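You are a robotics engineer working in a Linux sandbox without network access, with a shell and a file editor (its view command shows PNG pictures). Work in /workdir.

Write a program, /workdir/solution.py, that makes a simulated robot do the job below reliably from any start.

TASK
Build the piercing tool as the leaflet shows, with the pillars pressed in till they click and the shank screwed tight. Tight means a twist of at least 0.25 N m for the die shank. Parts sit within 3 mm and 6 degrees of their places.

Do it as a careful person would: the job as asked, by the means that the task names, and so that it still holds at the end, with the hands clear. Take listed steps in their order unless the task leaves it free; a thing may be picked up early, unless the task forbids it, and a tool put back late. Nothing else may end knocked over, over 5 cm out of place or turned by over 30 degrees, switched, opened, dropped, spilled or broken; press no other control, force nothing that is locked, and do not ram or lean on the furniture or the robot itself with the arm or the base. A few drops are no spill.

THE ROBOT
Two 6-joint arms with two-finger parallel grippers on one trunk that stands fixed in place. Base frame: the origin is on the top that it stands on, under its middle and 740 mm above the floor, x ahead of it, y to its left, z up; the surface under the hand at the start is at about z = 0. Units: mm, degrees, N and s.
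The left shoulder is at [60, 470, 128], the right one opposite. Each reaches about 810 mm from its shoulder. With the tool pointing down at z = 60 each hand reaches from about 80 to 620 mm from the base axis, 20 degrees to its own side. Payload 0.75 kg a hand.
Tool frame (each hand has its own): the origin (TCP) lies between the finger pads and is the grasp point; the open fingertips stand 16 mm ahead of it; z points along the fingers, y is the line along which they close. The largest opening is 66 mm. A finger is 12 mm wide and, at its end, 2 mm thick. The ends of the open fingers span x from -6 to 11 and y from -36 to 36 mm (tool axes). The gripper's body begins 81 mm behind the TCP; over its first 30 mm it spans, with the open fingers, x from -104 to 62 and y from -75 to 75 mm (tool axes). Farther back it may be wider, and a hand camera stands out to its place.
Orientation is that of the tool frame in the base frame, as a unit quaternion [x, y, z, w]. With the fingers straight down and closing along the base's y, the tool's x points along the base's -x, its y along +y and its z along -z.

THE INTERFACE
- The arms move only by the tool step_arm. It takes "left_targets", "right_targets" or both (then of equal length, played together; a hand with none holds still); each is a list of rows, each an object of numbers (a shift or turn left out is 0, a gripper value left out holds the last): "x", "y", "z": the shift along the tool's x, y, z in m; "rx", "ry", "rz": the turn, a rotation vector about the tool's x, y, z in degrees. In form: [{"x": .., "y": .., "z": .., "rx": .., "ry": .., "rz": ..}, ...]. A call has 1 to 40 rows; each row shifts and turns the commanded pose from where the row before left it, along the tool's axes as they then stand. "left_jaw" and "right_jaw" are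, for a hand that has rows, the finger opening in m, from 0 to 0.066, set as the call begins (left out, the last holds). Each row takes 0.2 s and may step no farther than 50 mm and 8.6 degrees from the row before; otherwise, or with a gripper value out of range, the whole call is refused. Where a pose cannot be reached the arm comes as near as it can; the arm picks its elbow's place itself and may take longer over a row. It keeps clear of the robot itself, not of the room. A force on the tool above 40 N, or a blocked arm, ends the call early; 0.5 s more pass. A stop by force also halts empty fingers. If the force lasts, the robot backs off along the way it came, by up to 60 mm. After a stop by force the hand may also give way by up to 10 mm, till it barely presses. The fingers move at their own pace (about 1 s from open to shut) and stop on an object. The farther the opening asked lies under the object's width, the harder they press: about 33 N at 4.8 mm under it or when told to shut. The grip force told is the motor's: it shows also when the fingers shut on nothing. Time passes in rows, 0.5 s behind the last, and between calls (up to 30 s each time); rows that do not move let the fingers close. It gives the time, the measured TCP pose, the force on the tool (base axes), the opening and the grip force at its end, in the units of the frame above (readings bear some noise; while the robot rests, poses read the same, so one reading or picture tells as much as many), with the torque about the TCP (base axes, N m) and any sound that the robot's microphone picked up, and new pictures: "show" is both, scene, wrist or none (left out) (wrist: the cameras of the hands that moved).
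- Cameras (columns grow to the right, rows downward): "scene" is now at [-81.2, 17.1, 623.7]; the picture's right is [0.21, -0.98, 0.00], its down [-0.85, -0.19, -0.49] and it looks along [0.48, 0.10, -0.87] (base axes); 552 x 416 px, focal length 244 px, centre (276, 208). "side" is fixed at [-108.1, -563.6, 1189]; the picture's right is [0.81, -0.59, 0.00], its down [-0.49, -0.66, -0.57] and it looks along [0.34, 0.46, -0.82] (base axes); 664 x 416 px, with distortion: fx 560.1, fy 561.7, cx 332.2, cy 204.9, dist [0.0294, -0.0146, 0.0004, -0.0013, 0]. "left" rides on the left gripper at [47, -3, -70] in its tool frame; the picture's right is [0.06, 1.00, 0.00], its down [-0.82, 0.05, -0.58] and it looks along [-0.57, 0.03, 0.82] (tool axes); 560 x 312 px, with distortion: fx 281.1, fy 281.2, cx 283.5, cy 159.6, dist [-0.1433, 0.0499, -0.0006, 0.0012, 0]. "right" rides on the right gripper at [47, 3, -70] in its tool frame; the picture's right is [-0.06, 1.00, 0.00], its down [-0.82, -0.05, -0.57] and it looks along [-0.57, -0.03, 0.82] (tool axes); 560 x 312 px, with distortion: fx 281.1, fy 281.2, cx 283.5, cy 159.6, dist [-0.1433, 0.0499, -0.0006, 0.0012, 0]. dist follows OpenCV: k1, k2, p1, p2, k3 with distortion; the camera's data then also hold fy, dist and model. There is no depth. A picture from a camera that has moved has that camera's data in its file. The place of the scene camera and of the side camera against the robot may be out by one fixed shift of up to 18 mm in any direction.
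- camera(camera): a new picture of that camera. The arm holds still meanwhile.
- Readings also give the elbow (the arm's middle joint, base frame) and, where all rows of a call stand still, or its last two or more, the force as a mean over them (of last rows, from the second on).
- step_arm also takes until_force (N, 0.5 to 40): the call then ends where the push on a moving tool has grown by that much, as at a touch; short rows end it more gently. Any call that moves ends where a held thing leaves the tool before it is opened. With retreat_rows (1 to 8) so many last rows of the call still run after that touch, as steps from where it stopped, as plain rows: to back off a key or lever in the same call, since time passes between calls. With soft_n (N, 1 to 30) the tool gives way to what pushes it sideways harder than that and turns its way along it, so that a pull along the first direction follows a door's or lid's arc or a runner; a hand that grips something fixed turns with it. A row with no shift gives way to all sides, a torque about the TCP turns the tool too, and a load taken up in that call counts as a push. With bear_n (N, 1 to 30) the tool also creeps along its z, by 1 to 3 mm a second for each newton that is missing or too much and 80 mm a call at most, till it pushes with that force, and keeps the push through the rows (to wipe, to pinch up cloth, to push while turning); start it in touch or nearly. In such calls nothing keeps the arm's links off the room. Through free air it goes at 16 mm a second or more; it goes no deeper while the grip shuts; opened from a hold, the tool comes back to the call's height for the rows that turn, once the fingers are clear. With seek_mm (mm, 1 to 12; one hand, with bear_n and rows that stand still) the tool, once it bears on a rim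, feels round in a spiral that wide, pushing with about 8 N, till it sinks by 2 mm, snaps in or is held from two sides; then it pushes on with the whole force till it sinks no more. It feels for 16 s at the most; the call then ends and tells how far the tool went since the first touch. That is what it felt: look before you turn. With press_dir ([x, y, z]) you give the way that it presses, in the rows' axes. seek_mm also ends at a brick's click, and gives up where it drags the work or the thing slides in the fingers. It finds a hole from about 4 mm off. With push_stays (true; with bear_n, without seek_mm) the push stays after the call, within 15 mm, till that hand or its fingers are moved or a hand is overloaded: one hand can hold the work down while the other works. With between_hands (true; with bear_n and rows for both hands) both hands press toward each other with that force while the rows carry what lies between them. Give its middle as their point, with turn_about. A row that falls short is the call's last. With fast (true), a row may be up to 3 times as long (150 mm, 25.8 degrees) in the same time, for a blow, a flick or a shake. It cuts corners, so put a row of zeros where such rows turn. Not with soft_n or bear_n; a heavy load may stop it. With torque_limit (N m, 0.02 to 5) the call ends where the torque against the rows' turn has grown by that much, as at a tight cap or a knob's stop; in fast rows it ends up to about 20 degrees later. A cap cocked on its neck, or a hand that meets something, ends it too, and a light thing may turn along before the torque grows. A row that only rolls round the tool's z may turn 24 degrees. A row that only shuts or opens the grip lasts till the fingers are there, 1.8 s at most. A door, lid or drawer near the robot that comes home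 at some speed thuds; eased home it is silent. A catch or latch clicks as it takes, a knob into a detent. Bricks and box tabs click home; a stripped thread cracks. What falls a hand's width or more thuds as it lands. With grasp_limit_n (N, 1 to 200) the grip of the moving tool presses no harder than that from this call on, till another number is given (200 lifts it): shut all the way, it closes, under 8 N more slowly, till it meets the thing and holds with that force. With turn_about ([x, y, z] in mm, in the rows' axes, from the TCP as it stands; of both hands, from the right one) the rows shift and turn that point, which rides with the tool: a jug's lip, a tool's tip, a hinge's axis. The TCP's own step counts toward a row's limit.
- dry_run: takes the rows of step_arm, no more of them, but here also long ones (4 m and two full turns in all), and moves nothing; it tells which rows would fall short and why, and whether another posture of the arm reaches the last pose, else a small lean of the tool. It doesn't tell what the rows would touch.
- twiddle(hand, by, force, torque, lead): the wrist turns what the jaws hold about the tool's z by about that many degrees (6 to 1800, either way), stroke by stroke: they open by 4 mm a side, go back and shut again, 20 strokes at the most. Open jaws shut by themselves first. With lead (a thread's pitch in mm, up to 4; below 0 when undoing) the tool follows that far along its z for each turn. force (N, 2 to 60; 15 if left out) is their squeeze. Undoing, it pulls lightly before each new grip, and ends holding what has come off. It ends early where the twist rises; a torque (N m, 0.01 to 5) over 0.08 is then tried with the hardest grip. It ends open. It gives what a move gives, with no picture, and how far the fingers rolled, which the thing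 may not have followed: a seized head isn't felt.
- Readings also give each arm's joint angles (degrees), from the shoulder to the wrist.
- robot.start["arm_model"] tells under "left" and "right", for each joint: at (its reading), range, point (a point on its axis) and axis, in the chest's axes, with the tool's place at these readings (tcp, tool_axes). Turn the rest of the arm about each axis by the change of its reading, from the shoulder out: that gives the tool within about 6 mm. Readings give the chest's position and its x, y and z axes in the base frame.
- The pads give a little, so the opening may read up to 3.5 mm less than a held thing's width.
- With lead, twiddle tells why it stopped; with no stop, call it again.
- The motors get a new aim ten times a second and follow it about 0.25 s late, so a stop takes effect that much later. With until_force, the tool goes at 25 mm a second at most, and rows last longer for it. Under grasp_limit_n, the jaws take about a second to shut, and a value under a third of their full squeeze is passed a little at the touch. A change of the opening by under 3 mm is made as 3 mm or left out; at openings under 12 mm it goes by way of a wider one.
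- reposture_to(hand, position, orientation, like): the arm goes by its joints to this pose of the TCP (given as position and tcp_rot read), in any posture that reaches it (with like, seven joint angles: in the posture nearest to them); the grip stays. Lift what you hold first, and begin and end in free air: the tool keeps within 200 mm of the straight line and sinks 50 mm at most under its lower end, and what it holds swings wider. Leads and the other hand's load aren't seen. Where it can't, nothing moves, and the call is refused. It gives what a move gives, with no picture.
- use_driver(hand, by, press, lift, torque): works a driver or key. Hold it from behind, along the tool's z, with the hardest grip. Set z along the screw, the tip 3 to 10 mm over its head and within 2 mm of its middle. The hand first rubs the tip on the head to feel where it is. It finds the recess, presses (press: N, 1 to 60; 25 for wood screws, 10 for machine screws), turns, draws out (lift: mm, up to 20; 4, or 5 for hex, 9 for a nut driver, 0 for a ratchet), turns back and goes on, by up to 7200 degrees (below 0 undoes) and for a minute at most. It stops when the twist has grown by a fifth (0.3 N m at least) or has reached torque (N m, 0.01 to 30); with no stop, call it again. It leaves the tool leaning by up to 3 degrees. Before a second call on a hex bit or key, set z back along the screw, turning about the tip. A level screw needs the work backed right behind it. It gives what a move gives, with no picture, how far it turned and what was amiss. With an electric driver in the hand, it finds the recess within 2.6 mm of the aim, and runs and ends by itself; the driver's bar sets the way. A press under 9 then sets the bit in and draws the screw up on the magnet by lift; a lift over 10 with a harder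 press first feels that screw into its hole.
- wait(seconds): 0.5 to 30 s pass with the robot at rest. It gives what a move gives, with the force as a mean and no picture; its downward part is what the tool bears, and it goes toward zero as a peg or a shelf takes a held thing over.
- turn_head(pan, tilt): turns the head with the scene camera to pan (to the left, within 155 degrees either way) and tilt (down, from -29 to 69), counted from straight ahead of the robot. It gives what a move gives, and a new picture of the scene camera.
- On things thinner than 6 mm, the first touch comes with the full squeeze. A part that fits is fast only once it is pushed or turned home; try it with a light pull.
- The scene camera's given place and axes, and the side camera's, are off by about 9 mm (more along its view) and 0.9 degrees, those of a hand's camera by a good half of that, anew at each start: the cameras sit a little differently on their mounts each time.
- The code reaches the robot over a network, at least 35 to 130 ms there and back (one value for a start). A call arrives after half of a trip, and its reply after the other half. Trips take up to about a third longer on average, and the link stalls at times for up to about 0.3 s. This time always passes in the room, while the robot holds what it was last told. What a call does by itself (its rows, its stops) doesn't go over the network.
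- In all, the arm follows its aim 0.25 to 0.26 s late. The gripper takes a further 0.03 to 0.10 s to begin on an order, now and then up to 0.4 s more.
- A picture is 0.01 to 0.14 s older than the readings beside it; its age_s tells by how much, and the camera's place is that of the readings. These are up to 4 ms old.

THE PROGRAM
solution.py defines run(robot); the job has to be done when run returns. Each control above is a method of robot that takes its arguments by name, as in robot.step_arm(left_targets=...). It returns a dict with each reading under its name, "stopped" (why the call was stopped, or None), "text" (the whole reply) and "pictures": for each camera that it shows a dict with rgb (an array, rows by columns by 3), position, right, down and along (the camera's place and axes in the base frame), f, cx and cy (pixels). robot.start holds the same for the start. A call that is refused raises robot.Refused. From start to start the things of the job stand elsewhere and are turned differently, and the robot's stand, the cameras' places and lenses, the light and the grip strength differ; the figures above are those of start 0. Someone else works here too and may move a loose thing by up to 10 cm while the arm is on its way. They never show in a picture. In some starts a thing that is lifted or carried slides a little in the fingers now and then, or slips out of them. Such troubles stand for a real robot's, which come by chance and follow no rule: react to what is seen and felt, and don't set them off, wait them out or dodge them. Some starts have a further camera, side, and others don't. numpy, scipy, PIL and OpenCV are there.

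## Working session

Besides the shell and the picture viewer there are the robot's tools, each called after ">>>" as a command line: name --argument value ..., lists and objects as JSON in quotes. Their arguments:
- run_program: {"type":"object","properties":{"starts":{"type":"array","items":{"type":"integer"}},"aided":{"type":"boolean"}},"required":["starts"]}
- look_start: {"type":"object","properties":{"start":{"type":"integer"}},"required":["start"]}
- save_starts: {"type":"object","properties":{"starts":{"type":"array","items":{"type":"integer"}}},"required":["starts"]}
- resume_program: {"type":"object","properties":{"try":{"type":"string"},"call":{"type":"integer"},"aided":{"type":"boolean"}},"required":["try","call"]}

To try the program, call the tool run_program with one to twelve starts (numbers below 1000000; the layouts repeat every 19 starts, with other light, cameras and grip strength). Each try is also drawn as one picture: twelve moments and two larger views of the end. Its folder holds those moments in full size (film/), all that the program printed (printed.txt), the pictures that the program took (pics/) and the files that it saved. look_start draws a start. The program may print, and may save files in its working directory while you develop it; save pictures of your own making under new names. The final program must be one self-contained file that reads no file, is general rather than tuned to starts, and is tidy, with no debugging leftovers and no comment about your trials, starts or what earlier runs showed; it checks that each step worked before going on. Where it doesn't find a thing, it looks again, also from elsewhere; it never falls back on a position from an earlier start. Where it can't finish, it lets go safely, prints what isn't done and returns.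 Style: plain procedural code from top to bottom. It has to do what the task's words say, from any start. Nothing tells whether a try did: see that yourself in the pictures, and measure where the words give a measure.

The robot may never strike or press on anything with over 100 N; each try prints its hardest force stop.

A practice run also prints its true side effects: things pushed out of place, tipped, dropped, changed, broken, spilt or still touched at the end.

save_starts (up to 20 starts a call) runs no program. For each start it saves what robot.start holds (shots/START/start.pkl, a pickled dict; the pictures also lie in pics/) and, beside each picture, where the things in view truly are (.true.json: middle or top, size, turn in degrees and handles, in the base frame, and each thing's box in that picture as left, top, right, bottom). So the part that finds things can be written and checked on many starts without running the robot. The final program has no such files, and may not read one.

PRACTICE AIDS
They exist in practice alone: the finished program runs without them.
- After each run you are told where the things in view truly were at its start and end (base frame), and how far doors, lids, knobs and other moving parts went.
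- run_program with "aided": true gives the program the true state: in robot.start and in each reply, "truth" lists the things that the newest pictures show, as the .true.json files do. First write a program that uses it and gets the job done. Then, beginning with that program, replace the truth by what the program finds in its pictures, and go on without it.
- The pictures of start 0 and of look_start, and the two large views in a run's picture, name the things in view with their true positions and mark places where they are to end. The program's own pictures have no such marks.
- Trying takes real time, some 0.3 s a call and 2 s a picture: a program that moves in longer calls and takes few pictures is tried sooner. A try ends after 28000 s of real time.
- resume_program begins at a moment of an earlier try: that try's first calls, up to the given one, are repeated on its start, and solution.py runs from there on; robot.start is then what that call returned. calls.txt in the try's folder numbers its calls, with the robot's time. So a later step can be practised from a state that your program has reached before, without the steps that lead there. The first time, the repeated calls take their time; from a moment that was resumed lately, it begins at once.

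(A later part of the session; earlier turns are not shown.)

```bash
cd /workdir; cat src/d_plan.py src/d_find.py
```

```text
# ---------------------------------------------------------------- keeping clear

def grid(xs, ys, zs):
    return np.stack(np.meshgrid(xs, ys, zs), -1).reshape(-1, 3).astype(float)


def finger_points():
    """Points on one finger, from its inner face."""
    points = []
    for z in (15.5, 12, 8, 4, 0, -6, -13, -21, -30, -40, -52, -66):
        back = 15.5 - z
        xs = np.linspace(-1.4 - 0.36 * back, 8.4 + 0.2 * back, 3 + int(back > 6) + int(back > 30))
        points.append(grid(xs, np.linspace(0, 2.3 + 0.44 * back, 2 + int(back > 30)), [z]))
    return np.vstack(points)


CELL, LEVEL, LEVELS = 3.0, 15.0, 16
TABLE = np.stack(np.meshgrid(np.arange(0, 690, CELL), np.arange(-660, 661, CELL), [0]), -1)[:, :, 0]
HEAD_POST = kind([rod(45, 0, 60), rod(28, 60, 300)], [], DULL)
FINGER = finger_points()
BODY = np.vstack([grid(np.linspace(-35, 35, 6), np.linspace(-75, 75, 11), [-81]),
                  grid(np.linspace(-104, -48, 5), np.linspace(-32, 32, 5), [-81]),
                  grid([44, 62], [-14, 0, 14], [-81, -62]),
                  grid([-110, 62], [-32, 32], [-115, -150]),
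                  grid([-35, 35], [-75, 75], [-115]),
                  grid([-45, 45], [-45, 45], [-170, -220])])


def surface_of(shape):
    points = []
    for solid in shape.solids:
        for z in np.linspace(solid.low, solid.high, 2 + int((solid.high - solid.low) / 20)):
            if solid.round:
                points.append(ring(0, 0, solid.radius, z, 10)[:, :3])
            else:
                points.append(grid(*(np.linspace(-h, h, 2 + int(h / 6)) for h in solid.half), [z]))
    return np.vstack(points)


def hand_points(arm, opening):
    """Points on the hand and on what it holds, and the extra room that each needs."""
    points = [BODY] + [on_finger(FINGER, side, opening) for side in BOTH]
    if arm is not None and arm.held is not None:
        points.append(carry(arm.held.pose, surface_of(arm.held.kind)))
    points = np.vstack(points)
    return points, np.where(np.arange(len(points)) < len(BODY), 5.0, 0.0)


def obstacles(without=None):
    return [(HEAD_POST, shift(-5, 0))] + [(part.kind, pose_of(part)) for part in placed_parts()
                                          if part.on not in world.arms and part is not without]


def from_clutter(points):
    if world.room is None:
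        return np.inf
    cells = np.round((points - TABLE[0, 0]) / [CELL, CELL, LEVEL]).astype(int)
    cells = np.clip(cells[..., ::-1], 0, np.array(world.room.shape) - 1)
    return world.room[cells[..., 0], cells[..., 1], cells[..., 2]]


def clearance(poses, points, pads, things, table=0.0):
    """For each pose, the least distance of its points to the things, the clutter and the table."""
    at = carry(poses, points)
    room = np.minimum(at[..., Z] - table, from_clutter(at))
    for shape, pose in things:
        middle = carry(pose, [(0, 0, shape.height / 2)])[0]
        near = length(poses[..., :3, 3] - middle) < np.hypot(shape.radius, shape.height / 2) + 230
        if not near.any():
            continue
        local = carry(inverse(pose), at[near])
        for solid in shape.solids:
            if solid.round:
                aside = np.hypot(local[..., X], local[..., Y]) - solid.radius
            else:
                x, y = abs(local[..., X]) - solid.half[X], abs(local[..., Y]) - solid.half[Y]
                aside = np.hypot(np.maximum(x, 0), np.maximum(y, 0)) + np.minimum(np.maximum(x, y), 0)
            above = np.maximum(solid.low - local[..., Z], local[..., Z] - solid.high)
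            gap = np.hypot(np.maximum(aside, 0), np.maximum(above, 0)) + np.minimum(np.maximum(aside, above), 0)
            room[near] = np.minimum(room[near], gap)
    return (room - pads).min(-1)


# ---------------------------------------------------------------- choosing a grip

TILTS = (0, 8, 16, 24, 32)
YAWS = np.arange(0, 360, 15.0)
DETOUR = 3.0


def grip_pose(tips, tilt, yaw):
    """The hand's pose on an upright part, its lowest corner `tips` above the foot."""
    angle = np.radians(tilt)
    height = tips + 4.5 * np.cos(angle) + 4.9 * abs(np.sin(angle))
    return about(Z, yaw) @ shift(z=height) @ about(Y, 180 - tilt) @ shift(*-GRIP_POINT)


def yaws_of(shape):
    return YAWS if shape.round else YAWS[::12]


def strain(arm, poses, opening, rise, back, things):
    """How awkward each hand pose is, with room to rise and to back off; inf if it cannot be."""
    cost = np.full(len(poses), np.inf)
    stages = np.array([shift(z=rise * share) @ poses for share in (0, 0.3, 0.65, 1)]
                      + [poses @ shift(z=-back * share) for share in (0.3, 1)])
    angles = angles_for(arm, stages)
    able = within_reach(angles, 3).all(0)
    if able.any():
        points, pads = hand_points(None, opening)
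        room = clearance(stages[:, able], points, pads, things).min(0)
        angles = angles[:, able]
        cost[able] = (np.where(room > 0.8, 3 / np.maximum(room, 0.8), np.inf)
                      + np.square(np.maximum(0, 32 - angles[..., 2].min(0)) / 12)
                      + np.square(np.maximum(0, angles[..., 2].max(0) - 125) / 12)
                      + np.square(angles[0, :, 5] / 130) + np.square(angles[0, :, 3] / 50))
    return cost


def strains(part, pose, yaws, tips, opening, rise, back):
    """For each arm and tilt, the strain of each yaw of a grip on the part at a pose."""
    things = obstacles(part)
    return {(arm, tilt): strain(arm, pose @ grip_pose(tips, tilt, yaws), opening, rise, back, things)
            for arm in world.arms for tilt in TILTS}


def ways_to_take(part, pose, rise):
    """For each arm and tilt, the least strain of taking the part, and the yaw for it."""
    shape, yaws = part.kind, yaws_of(part.kind)
    table = strains(part, pose, yaws, shape.tips, min(66, shape.width + 14), rise, shape.height - shape.tips + 12)
    return {way: (costs.min(), yaws[costs.argmin()], 0) for way, costs in table.items()}


def ways_to_fit(part, pose, rise):
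    """Likewise for fitting it, with room to twist it to and fro if that can be had."""
    shape, yaws, ways = part.kind, yaws_of(part.kind), {}
    for way, costs in strains(part, pose, yaws, shape.tips, shape.width + 6, rise, 25).items():
        options = []
        for swing in range(0, shape.swing + 1, 15):
            spans = np.mean([np.roll(costs, -step) for step in range(1 + swing // 15)], 0)
            options.append((spans.min() + (shape.swing - swing) / 5, yaws[spans.argmin()], swing))
        ways[way] = min(options)
    return ways


def best_move(part, taking, giving, toll):
    """The best way to take a part and put it elsewhere; `toll` weighs the hand's tilt."""
    costs = {way: taking[way][0] + giving[way][0] + toll * (way[1] / 16) ** 2 for way in taking}
    arm, tilt = way = min(costs, key=costs.get)
    (_, yaw, _), (_, new_yaw, swing) = taking[way], giving[way]
    return Record(part=part, arm=arm, grip=grip_pose(part.kind.tips, tilt, yaw), turn=new_yaw - yaw,
                  swing=swing, cost=costs[way])


def free_places(part):
    """Places on the table with room for a part, those that both arms reach best first."""
    places = shift(*grid(np.arange(70, 430, 20), np.arange(-240, 241, 20), [0]).T)
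    if not part.kind.round:
        places = np.vstack([places @ about(Z, yaw) for yaw in (0, 45, 90, 135)])
    room = clearance(places, surface_of(part.kind), 0, obstacles(part), table=-40)
    far = np.max([length(places[:, :2, 3] - arm.shoulder[:2, 3]) for arm in world.arms], 0)
    order = np.argsort(far - 3 * room)
    chosen = []
    for place in places[order][room[order] > 14]:
        if len(chosen) < 8 and all(length(place[:2, 3] - other[:2, 3]) > 35 for other in chosen):
            chosen.append(place)
    return chosen


def plan_move(part, lift, spot, rise):
    """The move that takes a part to its spot, or first to where the other hand gets it better."""
    taking = ways_to_take(part, pose_of(part), lift)
    giving = ways_to_fit(part, pose_of(spot), rise)
    best = best_move(part, taking, giving, 1)
    best.spot, best.total = spot, best.cost
    ideal = min(way[0] + (tilt / 16) ** 2 for (_, tilt), way in giving.items())
    if best.cost > ideal + DETOUR + 1:
        for place in free_places(part):
            there = ways_to_take(part, place, 15)
            move = best_move(part, taking, there, 0.3)
            move.spot = Record(on=None, pose=place)
            move.total = DETOUR + 0.3 * move.cost + best_move(part, there, giving, 1).cost
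            if move.total < best.total:
                best = move
    return best


def can_stand(arm, pose):
    return (within_reach(angles_for(arm, pose), 6)
            and clearance(pose[None], *hand_points(arm, 66), obstacles())[0] > 15)


def view_pose(arm, point, turn):
    """A free pose from which the hand's camera sees a point at a slant, or None."""
    for ahead in (45, 70, 100, 130):
        for tilt in (8, 20, 32):
            pose = over(arm, *point, tilt, turn) @ shift(x=0.84 * ahead + 12, z=-ahead)
            if can_stand(arm, pose):
                return pose
    return None


# ---------------------------------------------------------------- finding the parts

LEAFLET_SLOPE = 0.35
STANDS = [(340, 130), (210, 170), (130, 240), (90, 330), (210, 340), (350, 300), (170, 470), (370, 470)]


def hues(view):
    light = np.log(view.image)
    return light[..., [0, 2]] - light[..., [1]]


def table_hue(shots):
    """The commonest hue in these pictures."""
    found = np.vstack([hues(shot.view)[shot.view.free > 0][::20] for shot in shots])
    hue = np.median(found, 0)
    for spread in (0.15, 0.08, 0.04):
        hue = found[length(found - hue) < spread].mean(0)
    return hue


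def recall(shot):
    """Puts the arm's model back to the moment of a picture. Returns the camera's pose."""
    shot.arm.angles = shot.angles
    forget_local_error(shot.arm)
    return hand_pose(shot.arm) @ shot.arm.camera


def outlines(view, camera, margin):
    """The pixels that the known parts cover, with a margin in pixels."""
    mask = np.zeros_like(view.free)
    for part in placed_parts():
        points = carry(inverse(camera) @ pose_of(part), surface_of(part.kind))
        if points[:, Z].min() > 20:
            cv2.fillConvexPoly(mask, cv2.convexHull(project(view, points).round().astype(np.int32)), 1)
    return cv2.dilate(mask, np.ones((2 * margin + 1,) * 2, np.uint8))


def from_above(view, camera, image, z):
    """A one-channel image laid out on the table's cells as if all of it lay at that height."""
    points = carry(inverse(camera) @ shift(z=z), TABLE)
    pixels = project(view, points)
    return sample(image, pixels) * (in_sight(view, pixels) & (length(points[..., :2]) < 1.5 * points[..., Z]))


def stencil(half, yaw):
    """Weighs a turned rectangle, or a disc, against the band around it."""
    reach = np.arange(-int(length(half) / CELL) - 6, int(length(half) / CELL) + 7) * CELL
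    points = np.stack(np.meshgrid(reach, reach), -1) @ about(Z, yaw)[:2, :2]
    outside = length(points) - half[0] if len(half) == 1 else (abs(points) - half).max(-1)
    inner, band = outside <= 0, (outside > 6) & (outside < 15)
    return (inner / inner.sum() - band / band.sum()).astype(np.float32)


def sightings(shot, shape):
    """Places where a patch of the part's hue has about its outline: (strength, shot, pose)."""
    camera, view, solid = recall(shot), shot.view, shape.solids[0]
    like = np.clip(1.3 - 1.3 * length(hues(view) - shot.arm.table_hue - shape.hue) / length(shape.hue), 0, 1)
    like = like.astype(np.float32) * (1 - outlines(view, camera, 2))
    patch = from_above(view, camera, like, 0.6 * shape.height if shape.round else solid.high)
    half, yaws = (np.array([0.8 * shape.radius]), [0]) if shape.round else (solid.half, range(0, 180, 9))
    scores = np.array([cv2.filter2D(patch, -1, stencil(half, yaw)) for yaw in yaws])
    best = scores.max(0)
    peaks = np.argwhere((best > 0.2) & (best == cv2.dilate(best, np.ones((11, 11), np.uint8))))
    return [(best[i, j], shot, shift(*TABLE[i, j]) @ about(Z, yaws[scores[:, i, j].argmax()])) for i, j in peaks]


def beliefs():
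    return (world.doubt.copy(), [(arm.errors.copy(), arm.last_look) for arm in world.arms],
            [part.pose for part in world.parts])


def believe(doubt, errors, poses):
    world.doubt = doubt.copy()
    for arm, (values, last_look) in zip(world.arms, errors):
        arm.errors, arm.last_look = values.copy(), last_look
    for part, pose in zip(world.parts, poses):
        part.pose = pose


def try_place(part, first, pose, shots):
    """Supposes that the part is where one picture shows a patch. Returns how well all bear it out."""
    eye = (inverse(pose) @ recall(first))[:3, 3]
    lay(part, pose, 4)
    loosen(part, [100, 100, 0, 0, 0, 0])
    slope = slope_of(part) - adjoint(inverse(pose) @ hand_pose(first.arm)) @ slope_of(first.arm)
    slope = np.linalg.svd(eye[None])[2][1:] @ slope[:3]
    learn(slope, slope @ world.doubt @ slope.T, np.zeros(2), 4 ** 2 * np.eye(2))
    fits = []
    for shot in [first] + [shot for shot in shots if shot is not first]:
        recall(shot)
        match(shot.arm, shot.view, [part])
        if shot is first and not (is_good(part.fit) and part.fit.share > 0.5):
            return 0.0 if part.fit is None else min(part.fit.share, 0.5) / 2
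        if part.fit is not None:
            fits.append((part.fit.share, part.fit.count))
    shares, counts = np.array(fits).T
    return shares @ counts / (counts.sum() + 15)


def half_turns(part, pose):
    """Which ways round a part may stand; only the rack's two ends differ."""
    if part.last_seen is not None:
        return [180 * (pose[:3, X] @ part.last_seen[:3, X] < 0)]
    return [0, 180] if part is world.rack else [0]


def find(part, shots):
    """Gives the part the place that the pictures bear out best, if any is good enough.

    Returns the places that it tried, the likeliest first.
    """
    seen = sorted((s for shot in shots for s in sightings(shot, part.kind)), key=lambda s: -s[0])
    before, best, tried = beliefs(), (0.55, beliefs()), []
    for _, shot, pose in seen:
        again = sum(length(pose[:2, 3] - other) < 15 for _, other in tried)
        if len(tried) < 120 and best[0] < 0.65 and again < 3:
            for turn in half_turns(part, pose):
                score = try_place(part, shot, pose @ about(Z, turn), shots)
                tried.append((score, pose[:2, 3]))
                if score > best[0]:
                    best = score, beliefs()
                believe(*before)
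    believe(*best[1])
    take_in(world.reply)
    return [place for _, place in sorted(tried, key=lambda entry: -entry[0])]


def map_clutter(shots):
    """Maps how far each point between the shoulders is from whatever else stands on the table.

    Space is empty where a camera sees the bare table through it. What is tall and wide is
    a leaflet, which leans back; the rest is taken to be no higher than a hand is wide.
    """
    seen = np.zeros(TABLE.shape[:2], bool)
    empty = np.zeros((LEVELS,) + seen.shape, bool)
    heights = LEVEL * np.arange(LEVELS)[:, None, None]
    for shot in shots:
        camera, view = recall(shot), shot.view
        bare = (length(hues(view) - shot.arm.table_hue) < 0.085).astype(np.uint8)
        bare = cv2.morphologyEx(bare, cv2.MORPH_OPEN, np.ones((7, 7), np.uint8))
        seen |= from_above(view, camera, 1 - outlines(view, camera, 10), 0) > 0
        for level in range(LEVELS):
            empty[level] |= from_above(view, camera, bare, level * LEVEL) > 0
    ground = ndimage.binary_opening(seen & ~empty[0] & (abs(TABLE[..., Y]) < 500), iterations=2)
    solid = np.logical_and.accumulate(ground & ~empty)
    leaflets = ndimage.binary_opening(solid[-1] & (TABLE[..., X] > 300), np.ones((15, 8)))
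    leaflets = ndimage.binary_closing(np.logical_or.accumulate(leaflets, 1), np.ones((35, 1)))
    solid[1:] |= solid[:-1].copy()
    solid = solid & (heights <= 90) & ~leaflets | (CELL * np.cumsum(leaflets, 1) > LEAFLET_SLOPE * heights)
    solid[0, 0, 0] = True
    world.room = ndimage.distance_transform_edt(~solid, sampling=(LEVEL, CELL, CELL)).astype(np.float32)
    take_in(world.reply)


def shoot(stands):
    """Takes a picture from each stand, an arm and a pose, that the hand can get to."""
    shots = []
    for arm, pose in stands:
        make_room(arm)
        if can_stand(arm, pose):
            travel(arm, pose, 66)
            shots.append(Record(arm=arm, view=look(arm), angles=arm.angles))
    return shots


def nearer_arm(point):
    return min(world.arms, key=lambda arm: length(point[:2] - arm.shoulder[:2, 3]))


def locate(part, shots):
    """Finds a part in the pictures, or else in closer ones of whatever looked like it."""
    looked = []
    for place in find(part, shots):
        if part.pose is None and len(looked) < 4 and all(length(place - other) > 25 for other in looked):
            looked.append(place)
            arm = nearer_arm(place)
            poses = [view_pose(arm, (*place, 40), turn) for turn in (30, -30)]
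            find(part, shoot([(arm, pose) for pose in poses if pose is not None]))


def survey(height, turn, near=None):
    """Pictures of the whole table, or those three that show most of what is round a point."""
    stands = [(arm, over(arm, x, y * arm.side, height, -12, turn)) for arm in world.arms for x, y in STANDS]
    if near is not None:
        ranks = np.argsort([length(carry(pose, [(-50, 0, 0)])[0, :2] - near[:2]) for _, pose in stands])
        stands = [stands[number] for number in sorted(ranks[:3])]
    return shoot(stands)


def missing_parts():
    return [part for part in world.parts if part.pose is None]


def search():
    """Finds every part whose place is not known: round its last place, then all over the table."""
    for part in missing_parts():
        if part.last_seen is not None:
            locate(part, survey(200, 0, part.last_seen[:3, 3]))
    for height, turn in ((220, 0), (190, 20), (160, -20)):
        if missing_parts():
            shots = survey(height, turn)
            if world.room is None:
                for arm in world.arms:
                    arm.table_hue = table_hue([shot for shot in shots if shot.arm is arm])
            for part in missing_parts():
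                find(part, shots)
            map_clutter(shots)
            for part in missing_parts():
                locate(part, shots)
                map_clutter(shots)
    if missing_parts():
        raise Trouble(f'the {missing_parts()[0].name} is nowhere to be seen')
```

```bash
cd /workdir; cat src/e_hands.py src/f_job.py
```

```text
# ---------------------------------------------------------------- taking and leaving a part

LIGHT_GRIP, FULL_GRIP = 10, 200


def forget(part):
    for arm in world.arms:
        if arm.held is part:
            arm.held, arm.load = None, 0.0
    part.last_seen, part.pose, part.on, part.place = pose_of(part), None, None, None


def lose(part):
    forget(part)
    raise Trouble(f'the {part.name} is not where it was')


def look_at(arm, part):
    look(arm)
    if not is_good(part.fit):
        part.misses = MISSES
        raise Trouble(f'the {part.name} does not show where it was')


def check_grip(arm):
    if not -4.5 < arm.opening - arm.held.kind.width < 2.5:
        lose(arm.held)


def look_in_hand(arm):
    look(arm)
    check_grip(arm)


def close_on(arm, part, goal, squeeze=FULL_GRIP):
    """Shuts the fingers on a part once the hand is at the goal."""
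    glide(arm, lenient(arm, goal, GRIP_POINT), 2)
    settle(arm, goal, GRIP_POINT, 1.0)
    relax(arm, 0, 4 if squeeze == FULL_GRIP else 8, grasp_limit_n=squeeze)
    hand_over(part, arm)
    arm.held = part
    loosen(part, [0.7, 0.7, 0.3, 1, 1, 0.1 if part.kind.round else 1])
    check_grip(arm)


def pick(arm, part, grip, squeeze=FULL_GRIP):
    shape = part.kind
    make_room(arm)
    for gap in (45, 14):
        goal = pose_of(part) @ grip @ shift(z=shape.tips - shape.height - gap)
        if within_reach(angles_for(arm, goal), 2) or gap == 14:
            travel(arm, goal, min(66, shape.width + (40 if gap > 14 else 14)))
            look_at(arm, part)
    glide(arm, pose_of(part) @ grip @ shift(z=-6), 6)
    look_at(arm, part)
    close_on(arm, part, pose_of(part) @ grip, squeeze)


def lift(arm, rise):
    part = arm.held
    spot, arm.load = Record(on=None, pose=upright(pose_of(part))), part.kind.mass
    draw_up(arm, spot, rise - 3, 13)
    may_have_slipped(part, 1, 0.3)
    look_in_hand(arm)
    if foot_of(part, spot)[Z] < rise - 10:
        raise Trouble(f'the {part.name} does not come free')


def foot_of(part, spot):
    return (inverse(pose_of(spot)) @ pose_of(part))[:3, 3]


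def holding_at(part, spot, x=0.0, y=0.0, z=0.0):
    """The hand's pose with the held part upright and its foot at this point from the spot."""
    return pose_of(spot) @ shift(x, y, z) @ inverse(part.pose)


def move_foot(arm, spot, x, y, z, pace=2, **options):
    part = arm.held
    glide(arm, lenient(arm, holding_at(part, spot, x, y, z), part.pose[:3, 3]), pace, **options)
    check_grip(arm)


def let_go(arm, carrier):
    part = arm.held
    hand_over(part, carrier)
    arm.held, arm.load = None, 0.0
    relax(arm, min(66, part.kind.width + 9), 4)


def back_off(arm, way):
    """Draws the hand back along its fingers, as far as it reaches."""
    goals = hand_pose(arm) @ shift(z=-np.linspace(way, 0, 6))
    glide(arm, goals[within_reach(angles_for(arm, goals), -3).argmax()], 8)


def leave(arm, part):
    back_off(arm, max(25, part.kind.height - part.kind.tips + 12))


def set_down(arm, spot):
    """Stands the held part on the table."""
    part = arm.held
    travel(arm, holding_at(part, spot, z=14))
    look_in_hand(arm)
    move_foot(arm, spot, 0, 0, 4)
    for push in (0, 0.5, 1, 1.5, 2):
        foot = foot_of(part, spot)
        if foot[Z] > 0.5:
            move_foot(arm, spot, *foot[:2], -0.5, push=push)
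    let_go(arm, None)
    lay(part, pose_of(part), 1.5)
    leave(arm, part)
    look_at(arm, part)


def put_aside(arm):
    part = arm.held
    places = np.vstack([place @ about(Z, yaws_of(part.kind)) for place in free_places(part)])
    costs = strain(arm, places @ inverse(part.pose), part.kind.width + 9, 15, 25, obstacles())
    if costs.min() == np.inf:
        raise Trouble(f'there is no room for the {part.name}')
    set_down(arm, Record(on=None, pose=places[costs.argmin()]))


# ---------------------------------------------------------------- fitting a part

# Ever greater efforts on a part that binds: the push, and whether to twist or rock it too.
EFFORTS = [(1, False), (2.5, False), (2.5, True), (4, False), (4, True), (6, True), (8, True)]
HOPS = [(0, 0)] * 4 + [(0.9 * np.cos(angle), 0.9 * np.sin(angle)) for angle in np.arange(10) * 0.7 * np.pi]


def swing(spot):
    """Turns a spot to the other of its two headings."""
    spot.pose, spot.swing = spot.pose @ about(Z, spot.swing), -spot.swing


def work(arm, spot, way, push):
    """Moves the held part along its guide. Returns how far it went down."""
    part = arm.held
    foot = foot_of(part, spot)
    rock = abs(push) > 1 and not part.kind.round
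    move_foot(arm, spot, *foot[:2] - np.clip(foot[:2], -1.2, 1.2), foot[Z] - way, 3,
              rows=10 if rock else 2, push=push, shake=0.8 * rock)
    return foot[Z] - foot_of(part, spot)[Z]


def sink(arm, spot, depth, efforts, stride):
    """Works the held part down to a height with so many of the efforts. Returns the height reached."""
    effort = 0
    for _ in range(40):
        left = foot_of(arm.held, spot)[Z] - depth
        if left < 0.7 or effort >= (min(efforts, 3) if left < 2 else efforts):
            break
        push, turning = EFFORTS[effort]
        if turning:
            swing(spot)
        way = min(1.5 if effort else stride, left)
        gained = work(arm, spot, way, push)
        if gained > 0.6 * way + push / 3 - 0.4:
            effort = 0
        elif effort or gained < 0.5:
            effort += 1
        if turning:
            may_have_slipped(arm.held, 1.5, 0.5)
            look_in_hand(arm)
    return foot_of(arm.held, spot)[Z]


def draw_up(arm, spot, height, stride=8):
    """Draws the held part up to a height, pulling harder only while it stays behind."""
    pull = 1
    while pull < 9 and foot_of(arm.held, spot)[Z] < height:
        way = min(height + 1 - foot_of(arm.held, spot)[Z], stride)
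        if work(arm, spot, -way, -pull) > -0.4 * way:
            pull *= 2


def land(arm, spot, aside, mouth):
    """Brings the held part's foot down to the mouth of its guide."""
    part = arm.held
    move_foot(arm, spot, *aside, mouth + 8, 4)
    look_in_hand(arm)
    move_foot(arm, spot, *aside, mouth + 4)
    settle(arm, holding_at(part, spot, *aside, mouth + 4), part.pose[:3, 3], 0.7, 2)
    move_foot(arm, spot, *aside, mouth - 1, push=0)


def thread(arm, spot, mouth):
    """Sets the held part into its guide; where it lands on the rim, it hops and tries again."""
    part = arm.held
    for hop in HOPS:
        land(arm, spot, hop, mouth)
        if sink(arm, spot, mouth - 6, 1 if part.kind.round else 2, 2.5) < mouth - 0.9:
            sink(arm, spot, mouth - 6, 5, 2.5)
        may_have_slipped(part, 1.5, 0.3)
        look_in_hand(arm)
        if foot_of(part, spot)[Z] < mouth - 4 and lean(pose_of(part)) < 7:
            return
        draw_up(arm, spot, mouth + 2)
        swing(spot)
    raise Trouble(f'the {part.name} does not go on')


def lower(arm, spot, seat):
    """Lowers a threaded part toward its seat; where it catches, it comes up a little and tries again."""
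    part = arm.held
    for hop in HOPS[2:8]:
        stride = 10 if foot_of(part, spot)[Z] > seat + 20 else 4
        height = sink(arm, spot, seat, 7, stride)
        if height < seat + 2:
            return
        draw_up(arm, spot, height + 2.5)
        may_have_slipped(part, 1.5, 0.5)
        look_in_hand(arm)
        move_foot(arm, spot, *hop, height + 2)
    sink(arm, spot, seat, 2, 4)


def inspect(arm, part):
    """Looks at a part from two sides. Returns whether it was seen."""
    make_room(arm)
    seen = 0
    for turn in (45, -45, 0, 90, -90):
        goal = view_pose(arm, carry(pose_of(part), [(0, 0, 0.7 * part.kind.height)])[0], turn)
        if goal is not None and seen < 2:
            travel(arm, goal, 66)
            look(arm)
            seen += is_good(part.fit)
    return seen > 0


def press(part, seat, pushes):
    """Presses the part's higher end down with the fingertips, ever harder, till it clicks.

    Returns the arm that did it.
    """
    shape = part.kind
    top = shape.height if shape.round else shape.solids[0].high
    opening = 2 * shape.holes[0][2] + 2.5 if shape.round and shape.holes else 0
    end = max((shift(*side * shape.end) for side in BOTH), key=lambda end: (pose_of(part) @ end)[Z, 3])
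    table = strains(part, upright(pose_of(part) @ end), YAWS, top, opening, 20, 0)
    arm, tilt = min(table, key=lambda way: table[way].min() + (way[1] / 16) ** 2)
    if table[arm, tilt].min() == np.inf:
        raise Trouble(f'no hand can press the {part.name}')
    grip = about(Z, YAWS[table[arm, tilt].argmin()]) @ shift(x=3 * (tilt > 0)) @ grip_pose(top, tilt, 0)
    make_room(arm)
    travel(arm, shift(z=18) @ upright(pose_of(part) @ end) @ grip, 30)
    look(arm)
    start = upright(pose_of(part) @ end)
    glide(arm, shift(z=5) @ start @ grip, 4, jaw=opening)
    settle(arm, shift(z=5) @ start @ grip, GRIP_POINT, 1.0)
    goal, effort = shift(z=seat - start[Z, 3] - 0.5) @ start @ grip, 0
    world.sounds.clear()
    while effort < len(pushes) and not world.sounds:
        left = hand_pose(arm)[Z, 3] - goal[Z, 3]
        step = lenient(arm, shift(z=max(left - 3, 0)) @ goal, GRIP_POINT)
        if not glide(arm, step, 2, rows=4, push=pushes[effort]):
            break
        effort += left < 1 or hand_pose(arm)[Z, 3] - goal[Z, 3] > left - 2
    relax(arm)
    glide(arm, shift(z=max(start[Z, 3] - seat, 0) + 18) @ goal, 5)
    return arm


# ---------------------------------------------------------------- screwing

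PITCH = 1.5
TIGHT = 0.42   # N m, with a margin for the wrist's friction
TEST_TURN = 12


def plan_strokes(part, axis):
    """The arm, the tilt and the run of yaws, clockwise, with which a hand can turn the part best."""
    best = (-np.inf,)
    table = strains(part, axis, YAWS, part.kind.tips, part.kind.width + 10, 16, 0)
    for (arm, tilt), costs in table.items():
        spins = angles_for(arm, axis @ grip_pose(part.kind.tips, tilt, YAWS))[:, 5]
        for first in range(24):
            count = 0
            while (count < 17 and costs[(first - count) % 24] < 4
                   and (count == 0 or abs(spins[(first - count) % 24] - spins[(first - count + 1) % 24]) < 60)):
                count += 1
            score = count - tilt / 2 - np.mean([costs[(first - n) % 24] for n in range(max(count, 1))])
            if count > 3 and score > best[0]:
                best = score, arm, tilt, 15.0 * first, 15.0 * (first - count + 1)
    if len(best) == 1:
        raise Trouble(f'no hand can turn the {part.name}')
    return best[1:]


def orbit(arm, axis, height, tilt, start, end, **options):
    """Swings the hand round a vertical axis from one yaw to another."""
    yaws = start + (end - start) * eased(int(abs(end - start) / 6) + 3)
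    return drive(arm, angles_for(arm, axis @ grip_pose(height, tilt, yaws)), **options)


def tighten(arm, axis, height, tilt, yaw):
    """Grips firmly and turns on, no faster than the twist allows. Returns whether it got tight."""
    relax(arm, 0, 5, grasp_limit_n=FULL_GRIP)
    last = yaw - TEST_TURN
    for _ in range(30):
        if arm.torque[Z] > TIGHT or yaw < last and arm.torque[Z] < 0.15:
            break
        step = max(0.5, np.degrees((TIGHT - max(arm.torque[Z], 0)) / STIFFNESS[5]))
        orbit(arm, axis, height, tilt, yaw, yaw - step, push=1)
        yaw -= step
        log('   tighten %.1f' % yaw, arm.angles[5].round(2), arm.torque, truth_of('shank'))
    return arm.torque[Z] > TIGHT and arm.opening > arm.held.kind.width - 4.5


def screw(part, plate, seat):
    """Screws the shank down with a light grip, which slips at the end, and tightens it with a firm one."""
    tips = part.kind.tips
    arm, tilt, start, end = plan_strokes(part, pose_of(plate) @ shift(z=seat))
    end += TEST_TURN
    grip = pose_of(plate) @ grip_pose(foot_of(part, plate)[Z] + tips, tilt, start)
    pick(arm, part, inverse(pose_of(part)) @ grip, LIGHT_GRIP)
    for _ in range(int(4500 / (start - end))):
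        height = max(foot_of(part, plate)[Z] - PITCH * (start - end) / 360, seat)
        orbit(arm, pose_of(plate), height + tips + 0.5, tilt, start, end, push=1)
        log('light', arm.torque)
        tight = height < seat + 1 and tighten(arm, pose_of(plate), height + tips + 0.5, tilt, end)
        let_go(arm, plate)
        put(part, plate, shift(z=height), [0.4, 0.4, 1.5, 1, 1, 0.1])
        look_at(arm, part)
        log('stroke', tilt, start - end, 'h %.1f %.1f' % (height, foot_of(part, plate)[Z]), truth_of('shank'), truth_of('plate'))
        if tight:
            leave(arm, part)
            return arm
        height = foot_of(part, plate)[Z]
        orbit(arm, pose_of(plate), height + tips + 1, tilt, end, start)
        look_at(arm, part)
        close_on(arm, part, pose_of(plate) @ grip_pose(height + tips + 0.5, tilt, start), LIGHT_GRIP)
    let_go(arm, plate)
    raise Trouble('the shank does not get tight')


# ---------------------------------------------------------------- the job

def step(name, places, guide, seat, mouth, clear=0.0, drop=0.0):
    """Heights are those of the part's foot: `mouth` where it meets its guide, `seat` at home.

    `clear` is the height of anything taller that it has to pass. Where the fingers cannot
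    follow all the way, they let go `drop` above the seat.
    """
    return Record(name=name, places=places, guide=guide, seat=seat, mouth=mouth,
                  clear=max(clear, mouth), drop=drop)


def twins(x, y):
    return [(x, y), (-x, -y)]


STEPS = [step('dowel', twins(32, 12), 'shoe', 10, 24),
         step('block', [(0, 0)], 'shoe', 24, 60),
         step('button', twins(15, 0), 'block', 24, 40, drop=2),
         step('bridge', [(0, 0)], 'shoe', 40, 52),
         step('pillar', twins(64, 0), 'shoe', 4, 24, drop=3),
         step('spring', twins(64, 0), 'shoe', 24, 104),
         step('bush', twins(64, 0), 'shoe', 64, 104),
         step('plate', [(0, 0)], 'shoe', 68.2, 85.3, clear=104),
         step('punch', twins(15, 0), 'plate', 50.2, 80.2, drop=2),
         step('shank', [(0, 0)], 'plate', 88.2, 102.2, drop=7)]
SEATS = {task.name: task.seat for task in STEPS}


def home_for(task, place):
    """The frame at table level under a place of the tool, which rides with the part that guides."""
    guide = named(task.guide)[0]
    flipped = pose_of(guide)[:3, X] @ pose_of(world.shoe)[:3, X] < 0
    return Record(on=guide, place=place, pose=about(Z, 180 * flipped) @ shift(*place, -SEATS.get(guide.name, 0)))


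def open_places(task):
    return [place for place in task.places if all(part.place != place for part in named(task.name))]


def way_out(task, part):
    """How far a part has to be lifted to be free."""
    if on_tool(part):
        return max(15, task.clear + 12 - pose_of(part)[Z, 3])
    return 26 if part.on is world.rack else 15


def next_move(task):
    """The first move of the best way to share the loose parts out among the open places."""
    parts = [part for part in named(task.name) if part.place is None]
    parts = [part for part in parts if on_tool(part)] or parts
    low = task.seat + task.drop
    moves = [[plan_move(part, way_out(task, part), Record(on=home_for(task, place), pose=shift(z=low)),
                        task.clear + 12 - low) for part in parts] for place in open_places(task)]
    shares = [[row[(first + number) % len(parts)] for number, row in enumerate(moves)]
              for first in range(len(parts))]
    share = min(shares, key=lambda share: sum(min(move.total, 100) for move in share))
    move = min(share, key=lambda move: move.total)
    if move.total == np.inf:
        raise Trouble(f'no hand can take the {task.name} to its place')
    return move


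def look_at_tool(arm):
    look_in_hand(arm)
    if world.shoe.fit is not None and not any(is_good(part.fit) for part in placed_parts() if on_tool(part)):
        world.shoe.misses = MISSES
        raise Trouble('the die shoe does not show where it was')


def release(arm, task, spot):
    """Lets go of a part on its guide, where it may yet sink to its seat."""
    part, guide = arm.held, spot.on.on
    fall = max(foot_of(part, spot)[Z] - task.seat, 0) if part.name != 'shank' else 0
    pose = spot.on.pose @ spot.pose @ shift(z=foot_of(part, spot)[Z] - fall / 2)
    let_go(arm, guide)
    put(part, guide, pose, [0.4, 0.4, 2 + fall / 3, 2.5, 2.5, 0.5])
    leave(arm, part)


def is_seated(task, part, home):
    foot, slant = foot_of(part, home), lean(inverse(pose_of(home)) @ pose_of(part))
    high = abs(foot[Z] - task.seat) + length(part.kind.end) * np.radians(slant)
    return length(foot[:2]) < 2.4 and slant < 4.5 and high < 2


def make_sure(arm, task, part, home):
    """Checks that a part sits, and presses it home if it does not or if it has yet to click."""
    clicked = part.name != 'pillar' or 'snap' in world.sounds and 'pop' not in world.sounds
    for presses in range(3):
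        if not inspect(arm, part):
            lose(part)
        log('seat', part.name, foot_of(part, home), true_on_shoe(part))
        if clicked and is_seated(task, part, home):
            return
        if presses == 2 or foot_of(part, home)[Z] > task.mouth - 3:
            break
        pushes = (1, 5, 10, 14) + (18, 22, 26, 30, 34) * (not clicked)
        arm = press(part, pose_of(home)[Z, 3] + task.seat, pushes)
        log('pressed', world.sounds)
        clicked = clicked or 'snap' in world.sounds
        loosen(part, [0.2, 0.2, 1 + abs(foot_of(part, home)[Z] - task.seat), 2, 2, 0])
    raise Trouble(f'the {part.name} does not sit')


def fit(arm, task, spot):
    part, home = arm.held, spot.on
    travel(arm, holding_at(part, spot, z=task.clear + 14))
    look_at_tool(arm)
    world.sounds.clear()
    thread(arm, spot, task.mouth)
    log('threaded')
    lower(arm, spot, task.seat + task.drop)
    release(arm, task, spot)
    if part.name != 'shank':
        make_sure(arm, task, part, home)
        part.place = home.place
    elif not inspect(arm, part):
        lose(part)


def screw_down(task, part):
    home = home_for(task, task.places[0])
    snapshot('screw')
    arm = screw(part, home.on, task.seat - SEATS[task.guide])
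    if not (inspect(arm, part) and is_seated(task, part, home)):
        raise Trouble('the shank does not sit')
    part.place = home.place


def advance(task):
    """Takes one part to an open place, or else to where the other hand can go on with it."""
    move = next_move(task)
    arm, part, rise = move.arm, move.part, way_out(task, move.part)
    log('====', task.name, arm.name, '%.0f' % (180 - lean(move.grip)), '%.1f' % move.cost, 'relay' if move.spot.on is None else '', 't', world.reply['time'])
    pick(arm, part, move.grip)
    lift(arm, rise)
    if move.spot.on is None:
        set_down(arm, Record(on=None, pose=move.spot.pose @ about(Z, move.turn)))
    else:
        fit(arm, task, Record(on=move.spot.on, pose=about(Z, move.turn), swing=move.swing))


def take_stock():
    """Looks closely at loose parts that have failed to show, and searches for those that are gone."""
    for part in world.parts:
        if is_known(part) and part.misses >= MISSES and part.place is None:
            log('DOUBT', part.name)
            if not inspect(nearer_arm(pose_of(part)[:3, 3]), part):
                forget(part)
    search()


def free_hand(arm, task):
    """Stands what the hand holds on the table; what is on its guide, it leaves there."""
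    part = arm.held
    if part is not None:
        foot = (inverse(pose_of(world.shoe)) @ pose_of(part))[:3, 3]
        over_tool = (abs(foot[:2]) < world.shoe.kind.solids[0].half).all()
        if not (over_tool and foot[Z] < task.mouth - 4):
            try:
                lift(arm, max(10, over_tool * (task.clear + 12 - foot[Z])))
                put_aside(arm)
            except world.failures:
                pass
        if arm.held is not None:
            let_go(arm, world.shoe if over_tool else None)
            loosen(part, [1, 1, 4, 3, 3, 1])
            part.misses = MISSES
    if hand_pose(arm)[Z, 3] < 150:
        relax(arm, min(66, arm.opening + 8), 4)
        back_off(arm, 40)


def carry_out(task):
    """Repeats a step of the leaflet till its parts sit, and clears up after each mishap."""
    mishaps = 0
    while open_places(task):
        try:
            snapshot(task.name)
            take_stock()
            shank = named('shank')[0]
            if on_tool(shank) and pose_of(shank)[Z, 3] < task.mouth - 3:
                screw_down(task, shank)
            else:
                advance(task)
        except world.failures as trouble:
            log('TROUBLE', trouble)
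            for arm in world.arms:
                free_hand(arm, task)
            mishaps += 1
            if mishaps > 6:
                raise


def get_ready():
    for arm in world.arms:
        arm.camera = find_fingers(arm, world.robot.start['pictures'][arm.name])
        take_aim(arm)
    for arm in world.arms:
        park(arm)


def run(robot):
    set_up(robot)
    try:
        get_ready()
        for task in STEPS:
            carry_out(task)
    except world.failures as trouble:
        left = [task.name for task in STEPS if open_places(task)]
        print(f'Stopped because {trouble}. Not fitted: {", ".join(left)}.')
    for arm in world.arms:
        try:
            park(arm)
        except world.failures as trouble:
            print(f'Not parked: {trouble}.')
```

```bash
cd /workdir; cat src/z_dbg.py src/t1.py src/t4.py dev/build.sh dev/ed.py dev/lg.sh dev/sum.py; ls dev runs
```

```text
# ================================================================ development only
import pickle, time
np.set_printoptions(suppress=True, precision=2, linewidth=200)
NAMES = {'die shoe':'shoe','die block':'block','stripper bridge':'bridge','punch plate':'plate','dowel pin':'dowel','die button':'button','die spring':'spring','pillar bush':'bush','piercing punch':'punch','die shank':'shank','guide pillar':'pillar'}
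def truth_poses(truth):
    out = [(NAMES[t['name']], shift(*t['centre'][:2], t['foot_top_z'][0]) @ about(Z, t['yaw'])) for t in truth]
    d = [t for t in truth if t['name'] == 'dowel pin']
    T = shift(*np.mean([t['centre'][:2] for t in d], 0), 0) @ about(Z, d[0]['yaw'] + 90)
    return out + [('rack', T), ('pillar', T @ shift(48, -23, 6))]
def from_truth(truth, noise=0.0, doubt=2.0):
    rng = np.random.default_rng(1)
    for name, T in truth_poses(truth):
        part = [p for p in world.parts if p.name == name and (p.pose is None or p.on is not None)][0]
        T = T @ twist(noise * rng.standard_normal(6) * [1, 1, 0, 0, 0, 1])
        if name in ('dowel', 'pillar'): put(part, None, T, [doubt, doubt, 0.2, 1, 1, 0.1])
        else: put(part, None, T, [doubt, doubt, 0.05, 0.03, 0.03, 0.1 if part.kind.round else doubt])
def overlay(arm, view, zoom=2):
    im = cv2.resize((255 * (np.clip(view.image[:, :, ::-1] - 12, 0, 255) / 255.) ** 0.7).astype(np.uint8), None, fx=zoom, fy=zoom, interpolation=cv2.INTER_CUBIC)
    m = cv2.resize(view.free, None, fx=zoom, fy=zoom, interpolation=cv2.INTER_NEAREST)
    cv2.drawContours(im, cv2.findContours(m, cv2.RETR_LIST, cv2.CHAIN_APPROX_NONE)[0], -1, (120, 60, 0), 1)
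    into = inverse(hand_pose(arm) @ arm.camera)
    P = [(p, into @ pose_of(p)) for p in placed_parts()]
    for p, T in P:
        e = visible_edges(view, p.kind, T, [(o.kind, U) for o, U in P if o is not p])
        if not len(e): continue
        u = project(view, carry(T, e[:, :3]))
        for q in u: cv2.circle(im, tuple((((q + .5) * zoom - .5) * 8).round().astype(int)), 8, (0, 0, 255) if is_good(p.fit) else (255, 0, 255), -1, cv2.LINE_AA, 3)
        if p.fit is not None: cv2.putText(im, '%.2f' % p.fit.share, tuple((u.max(0) * zoom).astype(int)), 0, 0.4, (255, 255, 0))
    return im
def fits():
    return ' '.join('%s:%.2f/%.1f/%.1f' % (p.name, p.fit.share, p.fit.spread, p.fit.surprise) for p in placed_parts() if p.fit is not None)

DBG = Record(log=[], n=0, truth=None)
def log(*a):
    with open('log.txt', 'a') as f: print(' '.join(' '.join(map(str, a)).split()).replace('[ ', '[').replace(' ]', ']'), file=f)
def see_truth(r):
    if r.get('truth'): DBG.truth = r['truth']
    for t in r.get('truth') or []:
        if t['name'] == 'die shoe':
            T = shift(*t['centre'][:2]) @ about(Z, t['yaw'])
            if getattr(DBG, 'shoe', None) is not None and length(T[:2, 3] - DBG.shoe[:2, 3]) > 1.5: log('SHOE MOVED', T[:2, 3] - DBG.shoe[:2, 3])
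            DBG.shoe = T
class Spy:
    def __init__(self, robot): self.robot = robot; self.start = robot.start; self.Refused = robot.Refused; see_truth(robot.start); pickle.dump(robot.start, open('start.pkl', 'wb'))
    def __getattr__(self, name):
        def call(**kw):
            r = getattr(self.robot, name)(**kw); DBG.n += 1
            see_truth(r)
            extra = {k: v for k, v in r.items() if not any(k.startswith(p) for p in ('left_', 'right_', 'chest', 'head pan', 'left joints', 'right joints')) and k not in ('time', 'text', 'pictures', 'truth', 'stops so far') and not k.startswith('stopped in') and v}
            if extra: log('   !', DBG.n, name, extra)
            DBG.log.append(dict(n=DBG.n, call=name, kw=kw, r={k: v for k, v in r.items() if k != 'pictures'}))
            return r
        return call
class _P(pickle.Pickler):
    def persistent_id(self, o): return 'R' if o is Record else None
class _U(pickle.Unpickler):
    def persistent_load(self, o): return Record
def snapshot(tag=''):
    log('SNAP', DBG.n, tag); DBG.tag = tag
    if world.room is not None and getattr(DBG, 'room', None) is not world.room: DBG.room = world.room; np.savez_compressed('room.npz', room=world.room.astype(np.float16))
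    with open('snap%d.pkl' % DBG.n, 'wb') as f: _P(f).dump(({k: v for k, v in world.__dict__.items() if k not in ('robot', 'reply', 'room', 'failures')}, DBG.n, DBG.truth, getattr(DBG, 'shoe', None), tag))
def load_snap(d, n):
    w, DBG.n, DBG.truth, DBG.shoe, DBG.tag = _U(open('/workdir/runs/%s/snap%s.pkl' % (d, n), 'rb')).load()
    world.__dict__.update(w)
    if DBG.n > 10: world.room = np.load('/workdir/runs/%s/room.npz' % d)['room'].astype(np.float32)
    for p in world.parts: p.kind = KINDS[p.name]
def restore(robot):
    if robot.start['time'] == 0: return False
    for line in open('/workdir/dev/resume.txt'):
        d, n = line.split()
        t = [float(l.split()[1]) for l in open('/workdir/runs/%s/calls.txt' % d) if l.split()[0] == n][0]
        if abs(t - robot.start['time']) < 0.11: break
    else: raise RuntimeError('no snapshot')
    load_snap(d, n); world.robot = robot; world.failures = (Trouble, robot.Refused); take_in(robot.start)
    return True
def on_shoe(part): return inverse(pose_of(world.shoe)) @ pose_of(part)
def true_on_shoe(part):
    """true foot place on the shoe (x, y, z), tilt, yaw of the nearest thing of that name"""
    c = carry(pose_of(part), [(0, 0, part.kind.height / 2)])[0]
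    T = [t for t in DBG.truth or [] if NAMES.get(t['name']) == part.name]
    if not T or getattr(DBG, 'shoe', None) is None or not is_known(world.shoe): return '?'
    t = min(T, key=lambda t: length(np.array(t['centre']) - c))
    if length(np.array(t['centre']) - c) > 25: return '?'
    S = inverse(DBG.shoe); e = carry(inverse(pose_of(world.shoe)), [c])[0]
    return 'err %s z %.0f tilt %.0f/%.1f' % ((e - carry(S, [t['centre']])[0]).round(1), t['foot_top_z'][0], t['tilt'], lean(pose_of(part))) + ('' if part.kind.round else ' yaw %.1f/%.1f' % ((t['yaw'] - heading(DBG.shoe) + 90) % 180 - 90, (heading(on_shoe(part)) + 90) % 180 - 90))
_drive = drive
def drive(arm, path, jaw=None, rest=1, push=None, shake=0.0, **options):
    a0 = arm.angles; done = _drive(arm, path, jaw, rest, push, shake, **options)
    T = hand_pose(arm); R = about(Z, arm.angles[0])[:3, :3]; miss = (T[:3, 3] - hand_pose(arm, path[-1])[:3, 3]) @ R
    DBG.log[-1].update(arm=arm.name, q0=a0, goal=path[-1], path=np.array(path), q=arm.angles, aim=arm.aim, push=push, load=arm.load, held=arm.held and arm.held.name)
    more = ''
    if arm.held and is_known(world.shoe) and length(on_shoe(arm.held)[:2, 3]) < 72: more = 'foot %s %s' % (on_shoe(arm.held)[:3, 3].round(1), true_on_shoe(arm.held))
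    log('  ', DBG.n, arm.name[0], 'n%d' % len(path), '' if more else T[:3, 3].round(0), 'miss', miss.round(1), 'F', (arm.force @ R).round(0), 'Mz %.2f' % arm.torque[Z] if getattr(DBG, 'tag', '') == 'screw' else '', 'w', arm.opening, '' if push is None else 'push %.1f' % push, more)
    return done
_study = study
def study(arm, view):
    b = hand_pose(arm); _study(arm, view)
    log('  ', DBG.n, 'LOOK', arm.name[0], between(b, hand_pose(arm)).round(1), true_on_shoe(arm.held) if arm.held else '', fits())
    im = overlay(arm, view, 1.5); cv2.putText(im, '%d %s' % (DBG.n, getattr(DBG, 'tag', '')), (5, 455), 0, 0.7, (0, 255, 255), 2)
    cv2.imwrite('o%04d.jpg' % DBG.n, im)
def truth_of(name):
    return [(t['centre'], t['foot_top_z'], t['tilt'], t['yaw']) for t in DBG.truth or [] if NAMES.get(t['name']) == name]
def dump(): pickle.dump(DBG.log, open('log.pkl', 'wb'))
_run, _set_up, _get_ready, _find, _forget = run, set_up, get_ready, find, forget
def find(part, shots):
    tried = _find(part, shots); log('FIND', part.name, len(shots), len(tried), None if part.pose is None else part.pose[:2, 3].round(0)); return tried
def forget(part):
    log('FORGET', part.name, pose_of(part)[:3, 3].round(0), truth_of(part.name)); _forget(part)
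def set_up(robot):
    if not restore(robot): _set_up(robot)
def get_ready():
    if world.robot.start['time'] == 0: _get_ready()
def run(robot):
    try: _run(Spy(robot)); log('END', world.reply['time'])
    finally: dump()
STEPS[:] = STEPS[-1:]
def free_hand(arm, task): raise Trouble('stop')
#!/bin/bash
# usage: build.sh files...   (names in src without .py)
cd /workdir/src; for f in "$@"; do cat $f.py; done > /workdir/solution.py; python -m py_compile /workdir/solution.py
def sub(f, a, b, n=1):
    s = open('/workdir/src/' + f).read(); assert s.count(a) >= 1, (f, a); open('/workdir/src/' + f, 'w').write(s.replace(a, b) if n == 0 else s.replace(a, b, n))
def cut(f, a, b, new):
    """replace from the start of a up to (not including) b; b None = end"""
    s = open('/workdir/src/' + f).read(); i = s.index(a); j = len(s) if b is None else s.index(b, i + 1)
    open('/workdir/src/' + f, 'w').write(s[:i] + new + s[j:])
#!/bin/bash
# lg.sh RUN from to [width] [grep -v pattern]
python - "$@" <<'PY'
import sys, re
run, a, b = sys.argv[1], int(sys.argv[2]), int(sys.argv[3]); W = int(sys.argv[4]) if len(sys.argv) > 4 else 170; skip = sys.argv[5] if len(sys.argv) > 5 else None
n = 0
for l in open('/workdir/runs/%s/log.txt' % run):
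    w = l.split()
    if w[0].isdigit(): n = int(w[0])
    elif w[0] in ('!', 'SNAP'): n = int(w[1])
    if a <= n <= b and not (skip and re.search(skip, l)): print(re.sub(r'(\d)\.(?=[ \]])', r'\1', l.rstrip())[:W])
PY
import sys, glob, re
for d in sorted(glob.glob('/workdir/runs/%s*' % sys.argv[1])):
    out = []; L = open(d + '/log.txt').read().split('\n'); n = 0; last = 0
    for l in L:
        w = l.split()
        if not w: continue
        if w[0].isdigit(): n = int(w[0])
        if w[0] == '====':
            if out and n - last > 60: out.append('<%d>' % (n - last))
            out.append(w[1][:3] + ('>' if 'relay' in w else '') + ('@%d' % n if len(sys.argv) > 2 else '')); last = n
        elif w[0] == 'TROUBLE': out.append('[%d %s]' % (n, ' '.join(w[2:]).replace('does not', 'not').replace(' where it was', '').replace(' to its place', '')[:26]))
        elif w[0] == 'FORGET': out.append('F:' + w[1][:3])
        elif w[0] == 'DOUBT': out.append('D:' + w[1][:3])
        elif w[0] == 'pressed': out.append('P' if 'snap' in l else 'p')
        elif w[0] == 'SHOE': out.append('SHOE')
        elif w[0] == '!' and 'left the tool' in l: out.append('LEFT%s' % w[1])
        elif w[0] == '!' and 'force' in l and "'stopped'" in l: out.append('FORCE%s' % w[1])
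        elif w[0] == '!' and 'thud' in l: out.append('THUD%s' % w[1])
    print(d.split('start')[1], ' '.join(out))
dev:
build.sh
e1.py
ed.py
f1.py
f2.py
geo.py
h1.py
h2.py
h3.py
h4.py
h5.py
h6.py
h7.py
held
kin.py
lg.sh
lib0.py
m1.pkl
m1.py
m2.pkl
m2.py
m3.py
mont.py
p1.py
p2.py
p3.py
p4.py
pic.py
plot.py
q1.py
q2.py
q3.py
q4.py
q5.py
replay.py
s1.py
s2.py
s3.py
s4.py
s5.py
seq.py
sum.py
t.py
vis0.py
y1.py

runs:
002_start1
003_start3
004_start3
005_start3
006_start0
006_start3
007_start0
008_start1
009_start1
010_start2
011_start0
012_start0
013_start0
013_start1
013_start2
014_start0
014_start1
015_start0
016_start0
016_start1
017_start0
017_start1
017_start2
017_start4
018_start0
018_start1
018_start2
018_start4
018_start5
018_start7
019_start0
019_start10
019_start12
019_start4
019_start6
019_start7
020_start0
020_start1
020_start15
020_start3
021_start100
021_start101
021_start102
021_start103
021_start104
021_start105
021_start106
021_start95
021_start96
021_start97
021_start98
021_start99
022_start103
022_start96
023_start107
023_start108
023_start109
023_start110
023_start111
023_start112
023_start113
023_start114
023_start115
023_start116
023_start117
023_start118
sol020.py
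```

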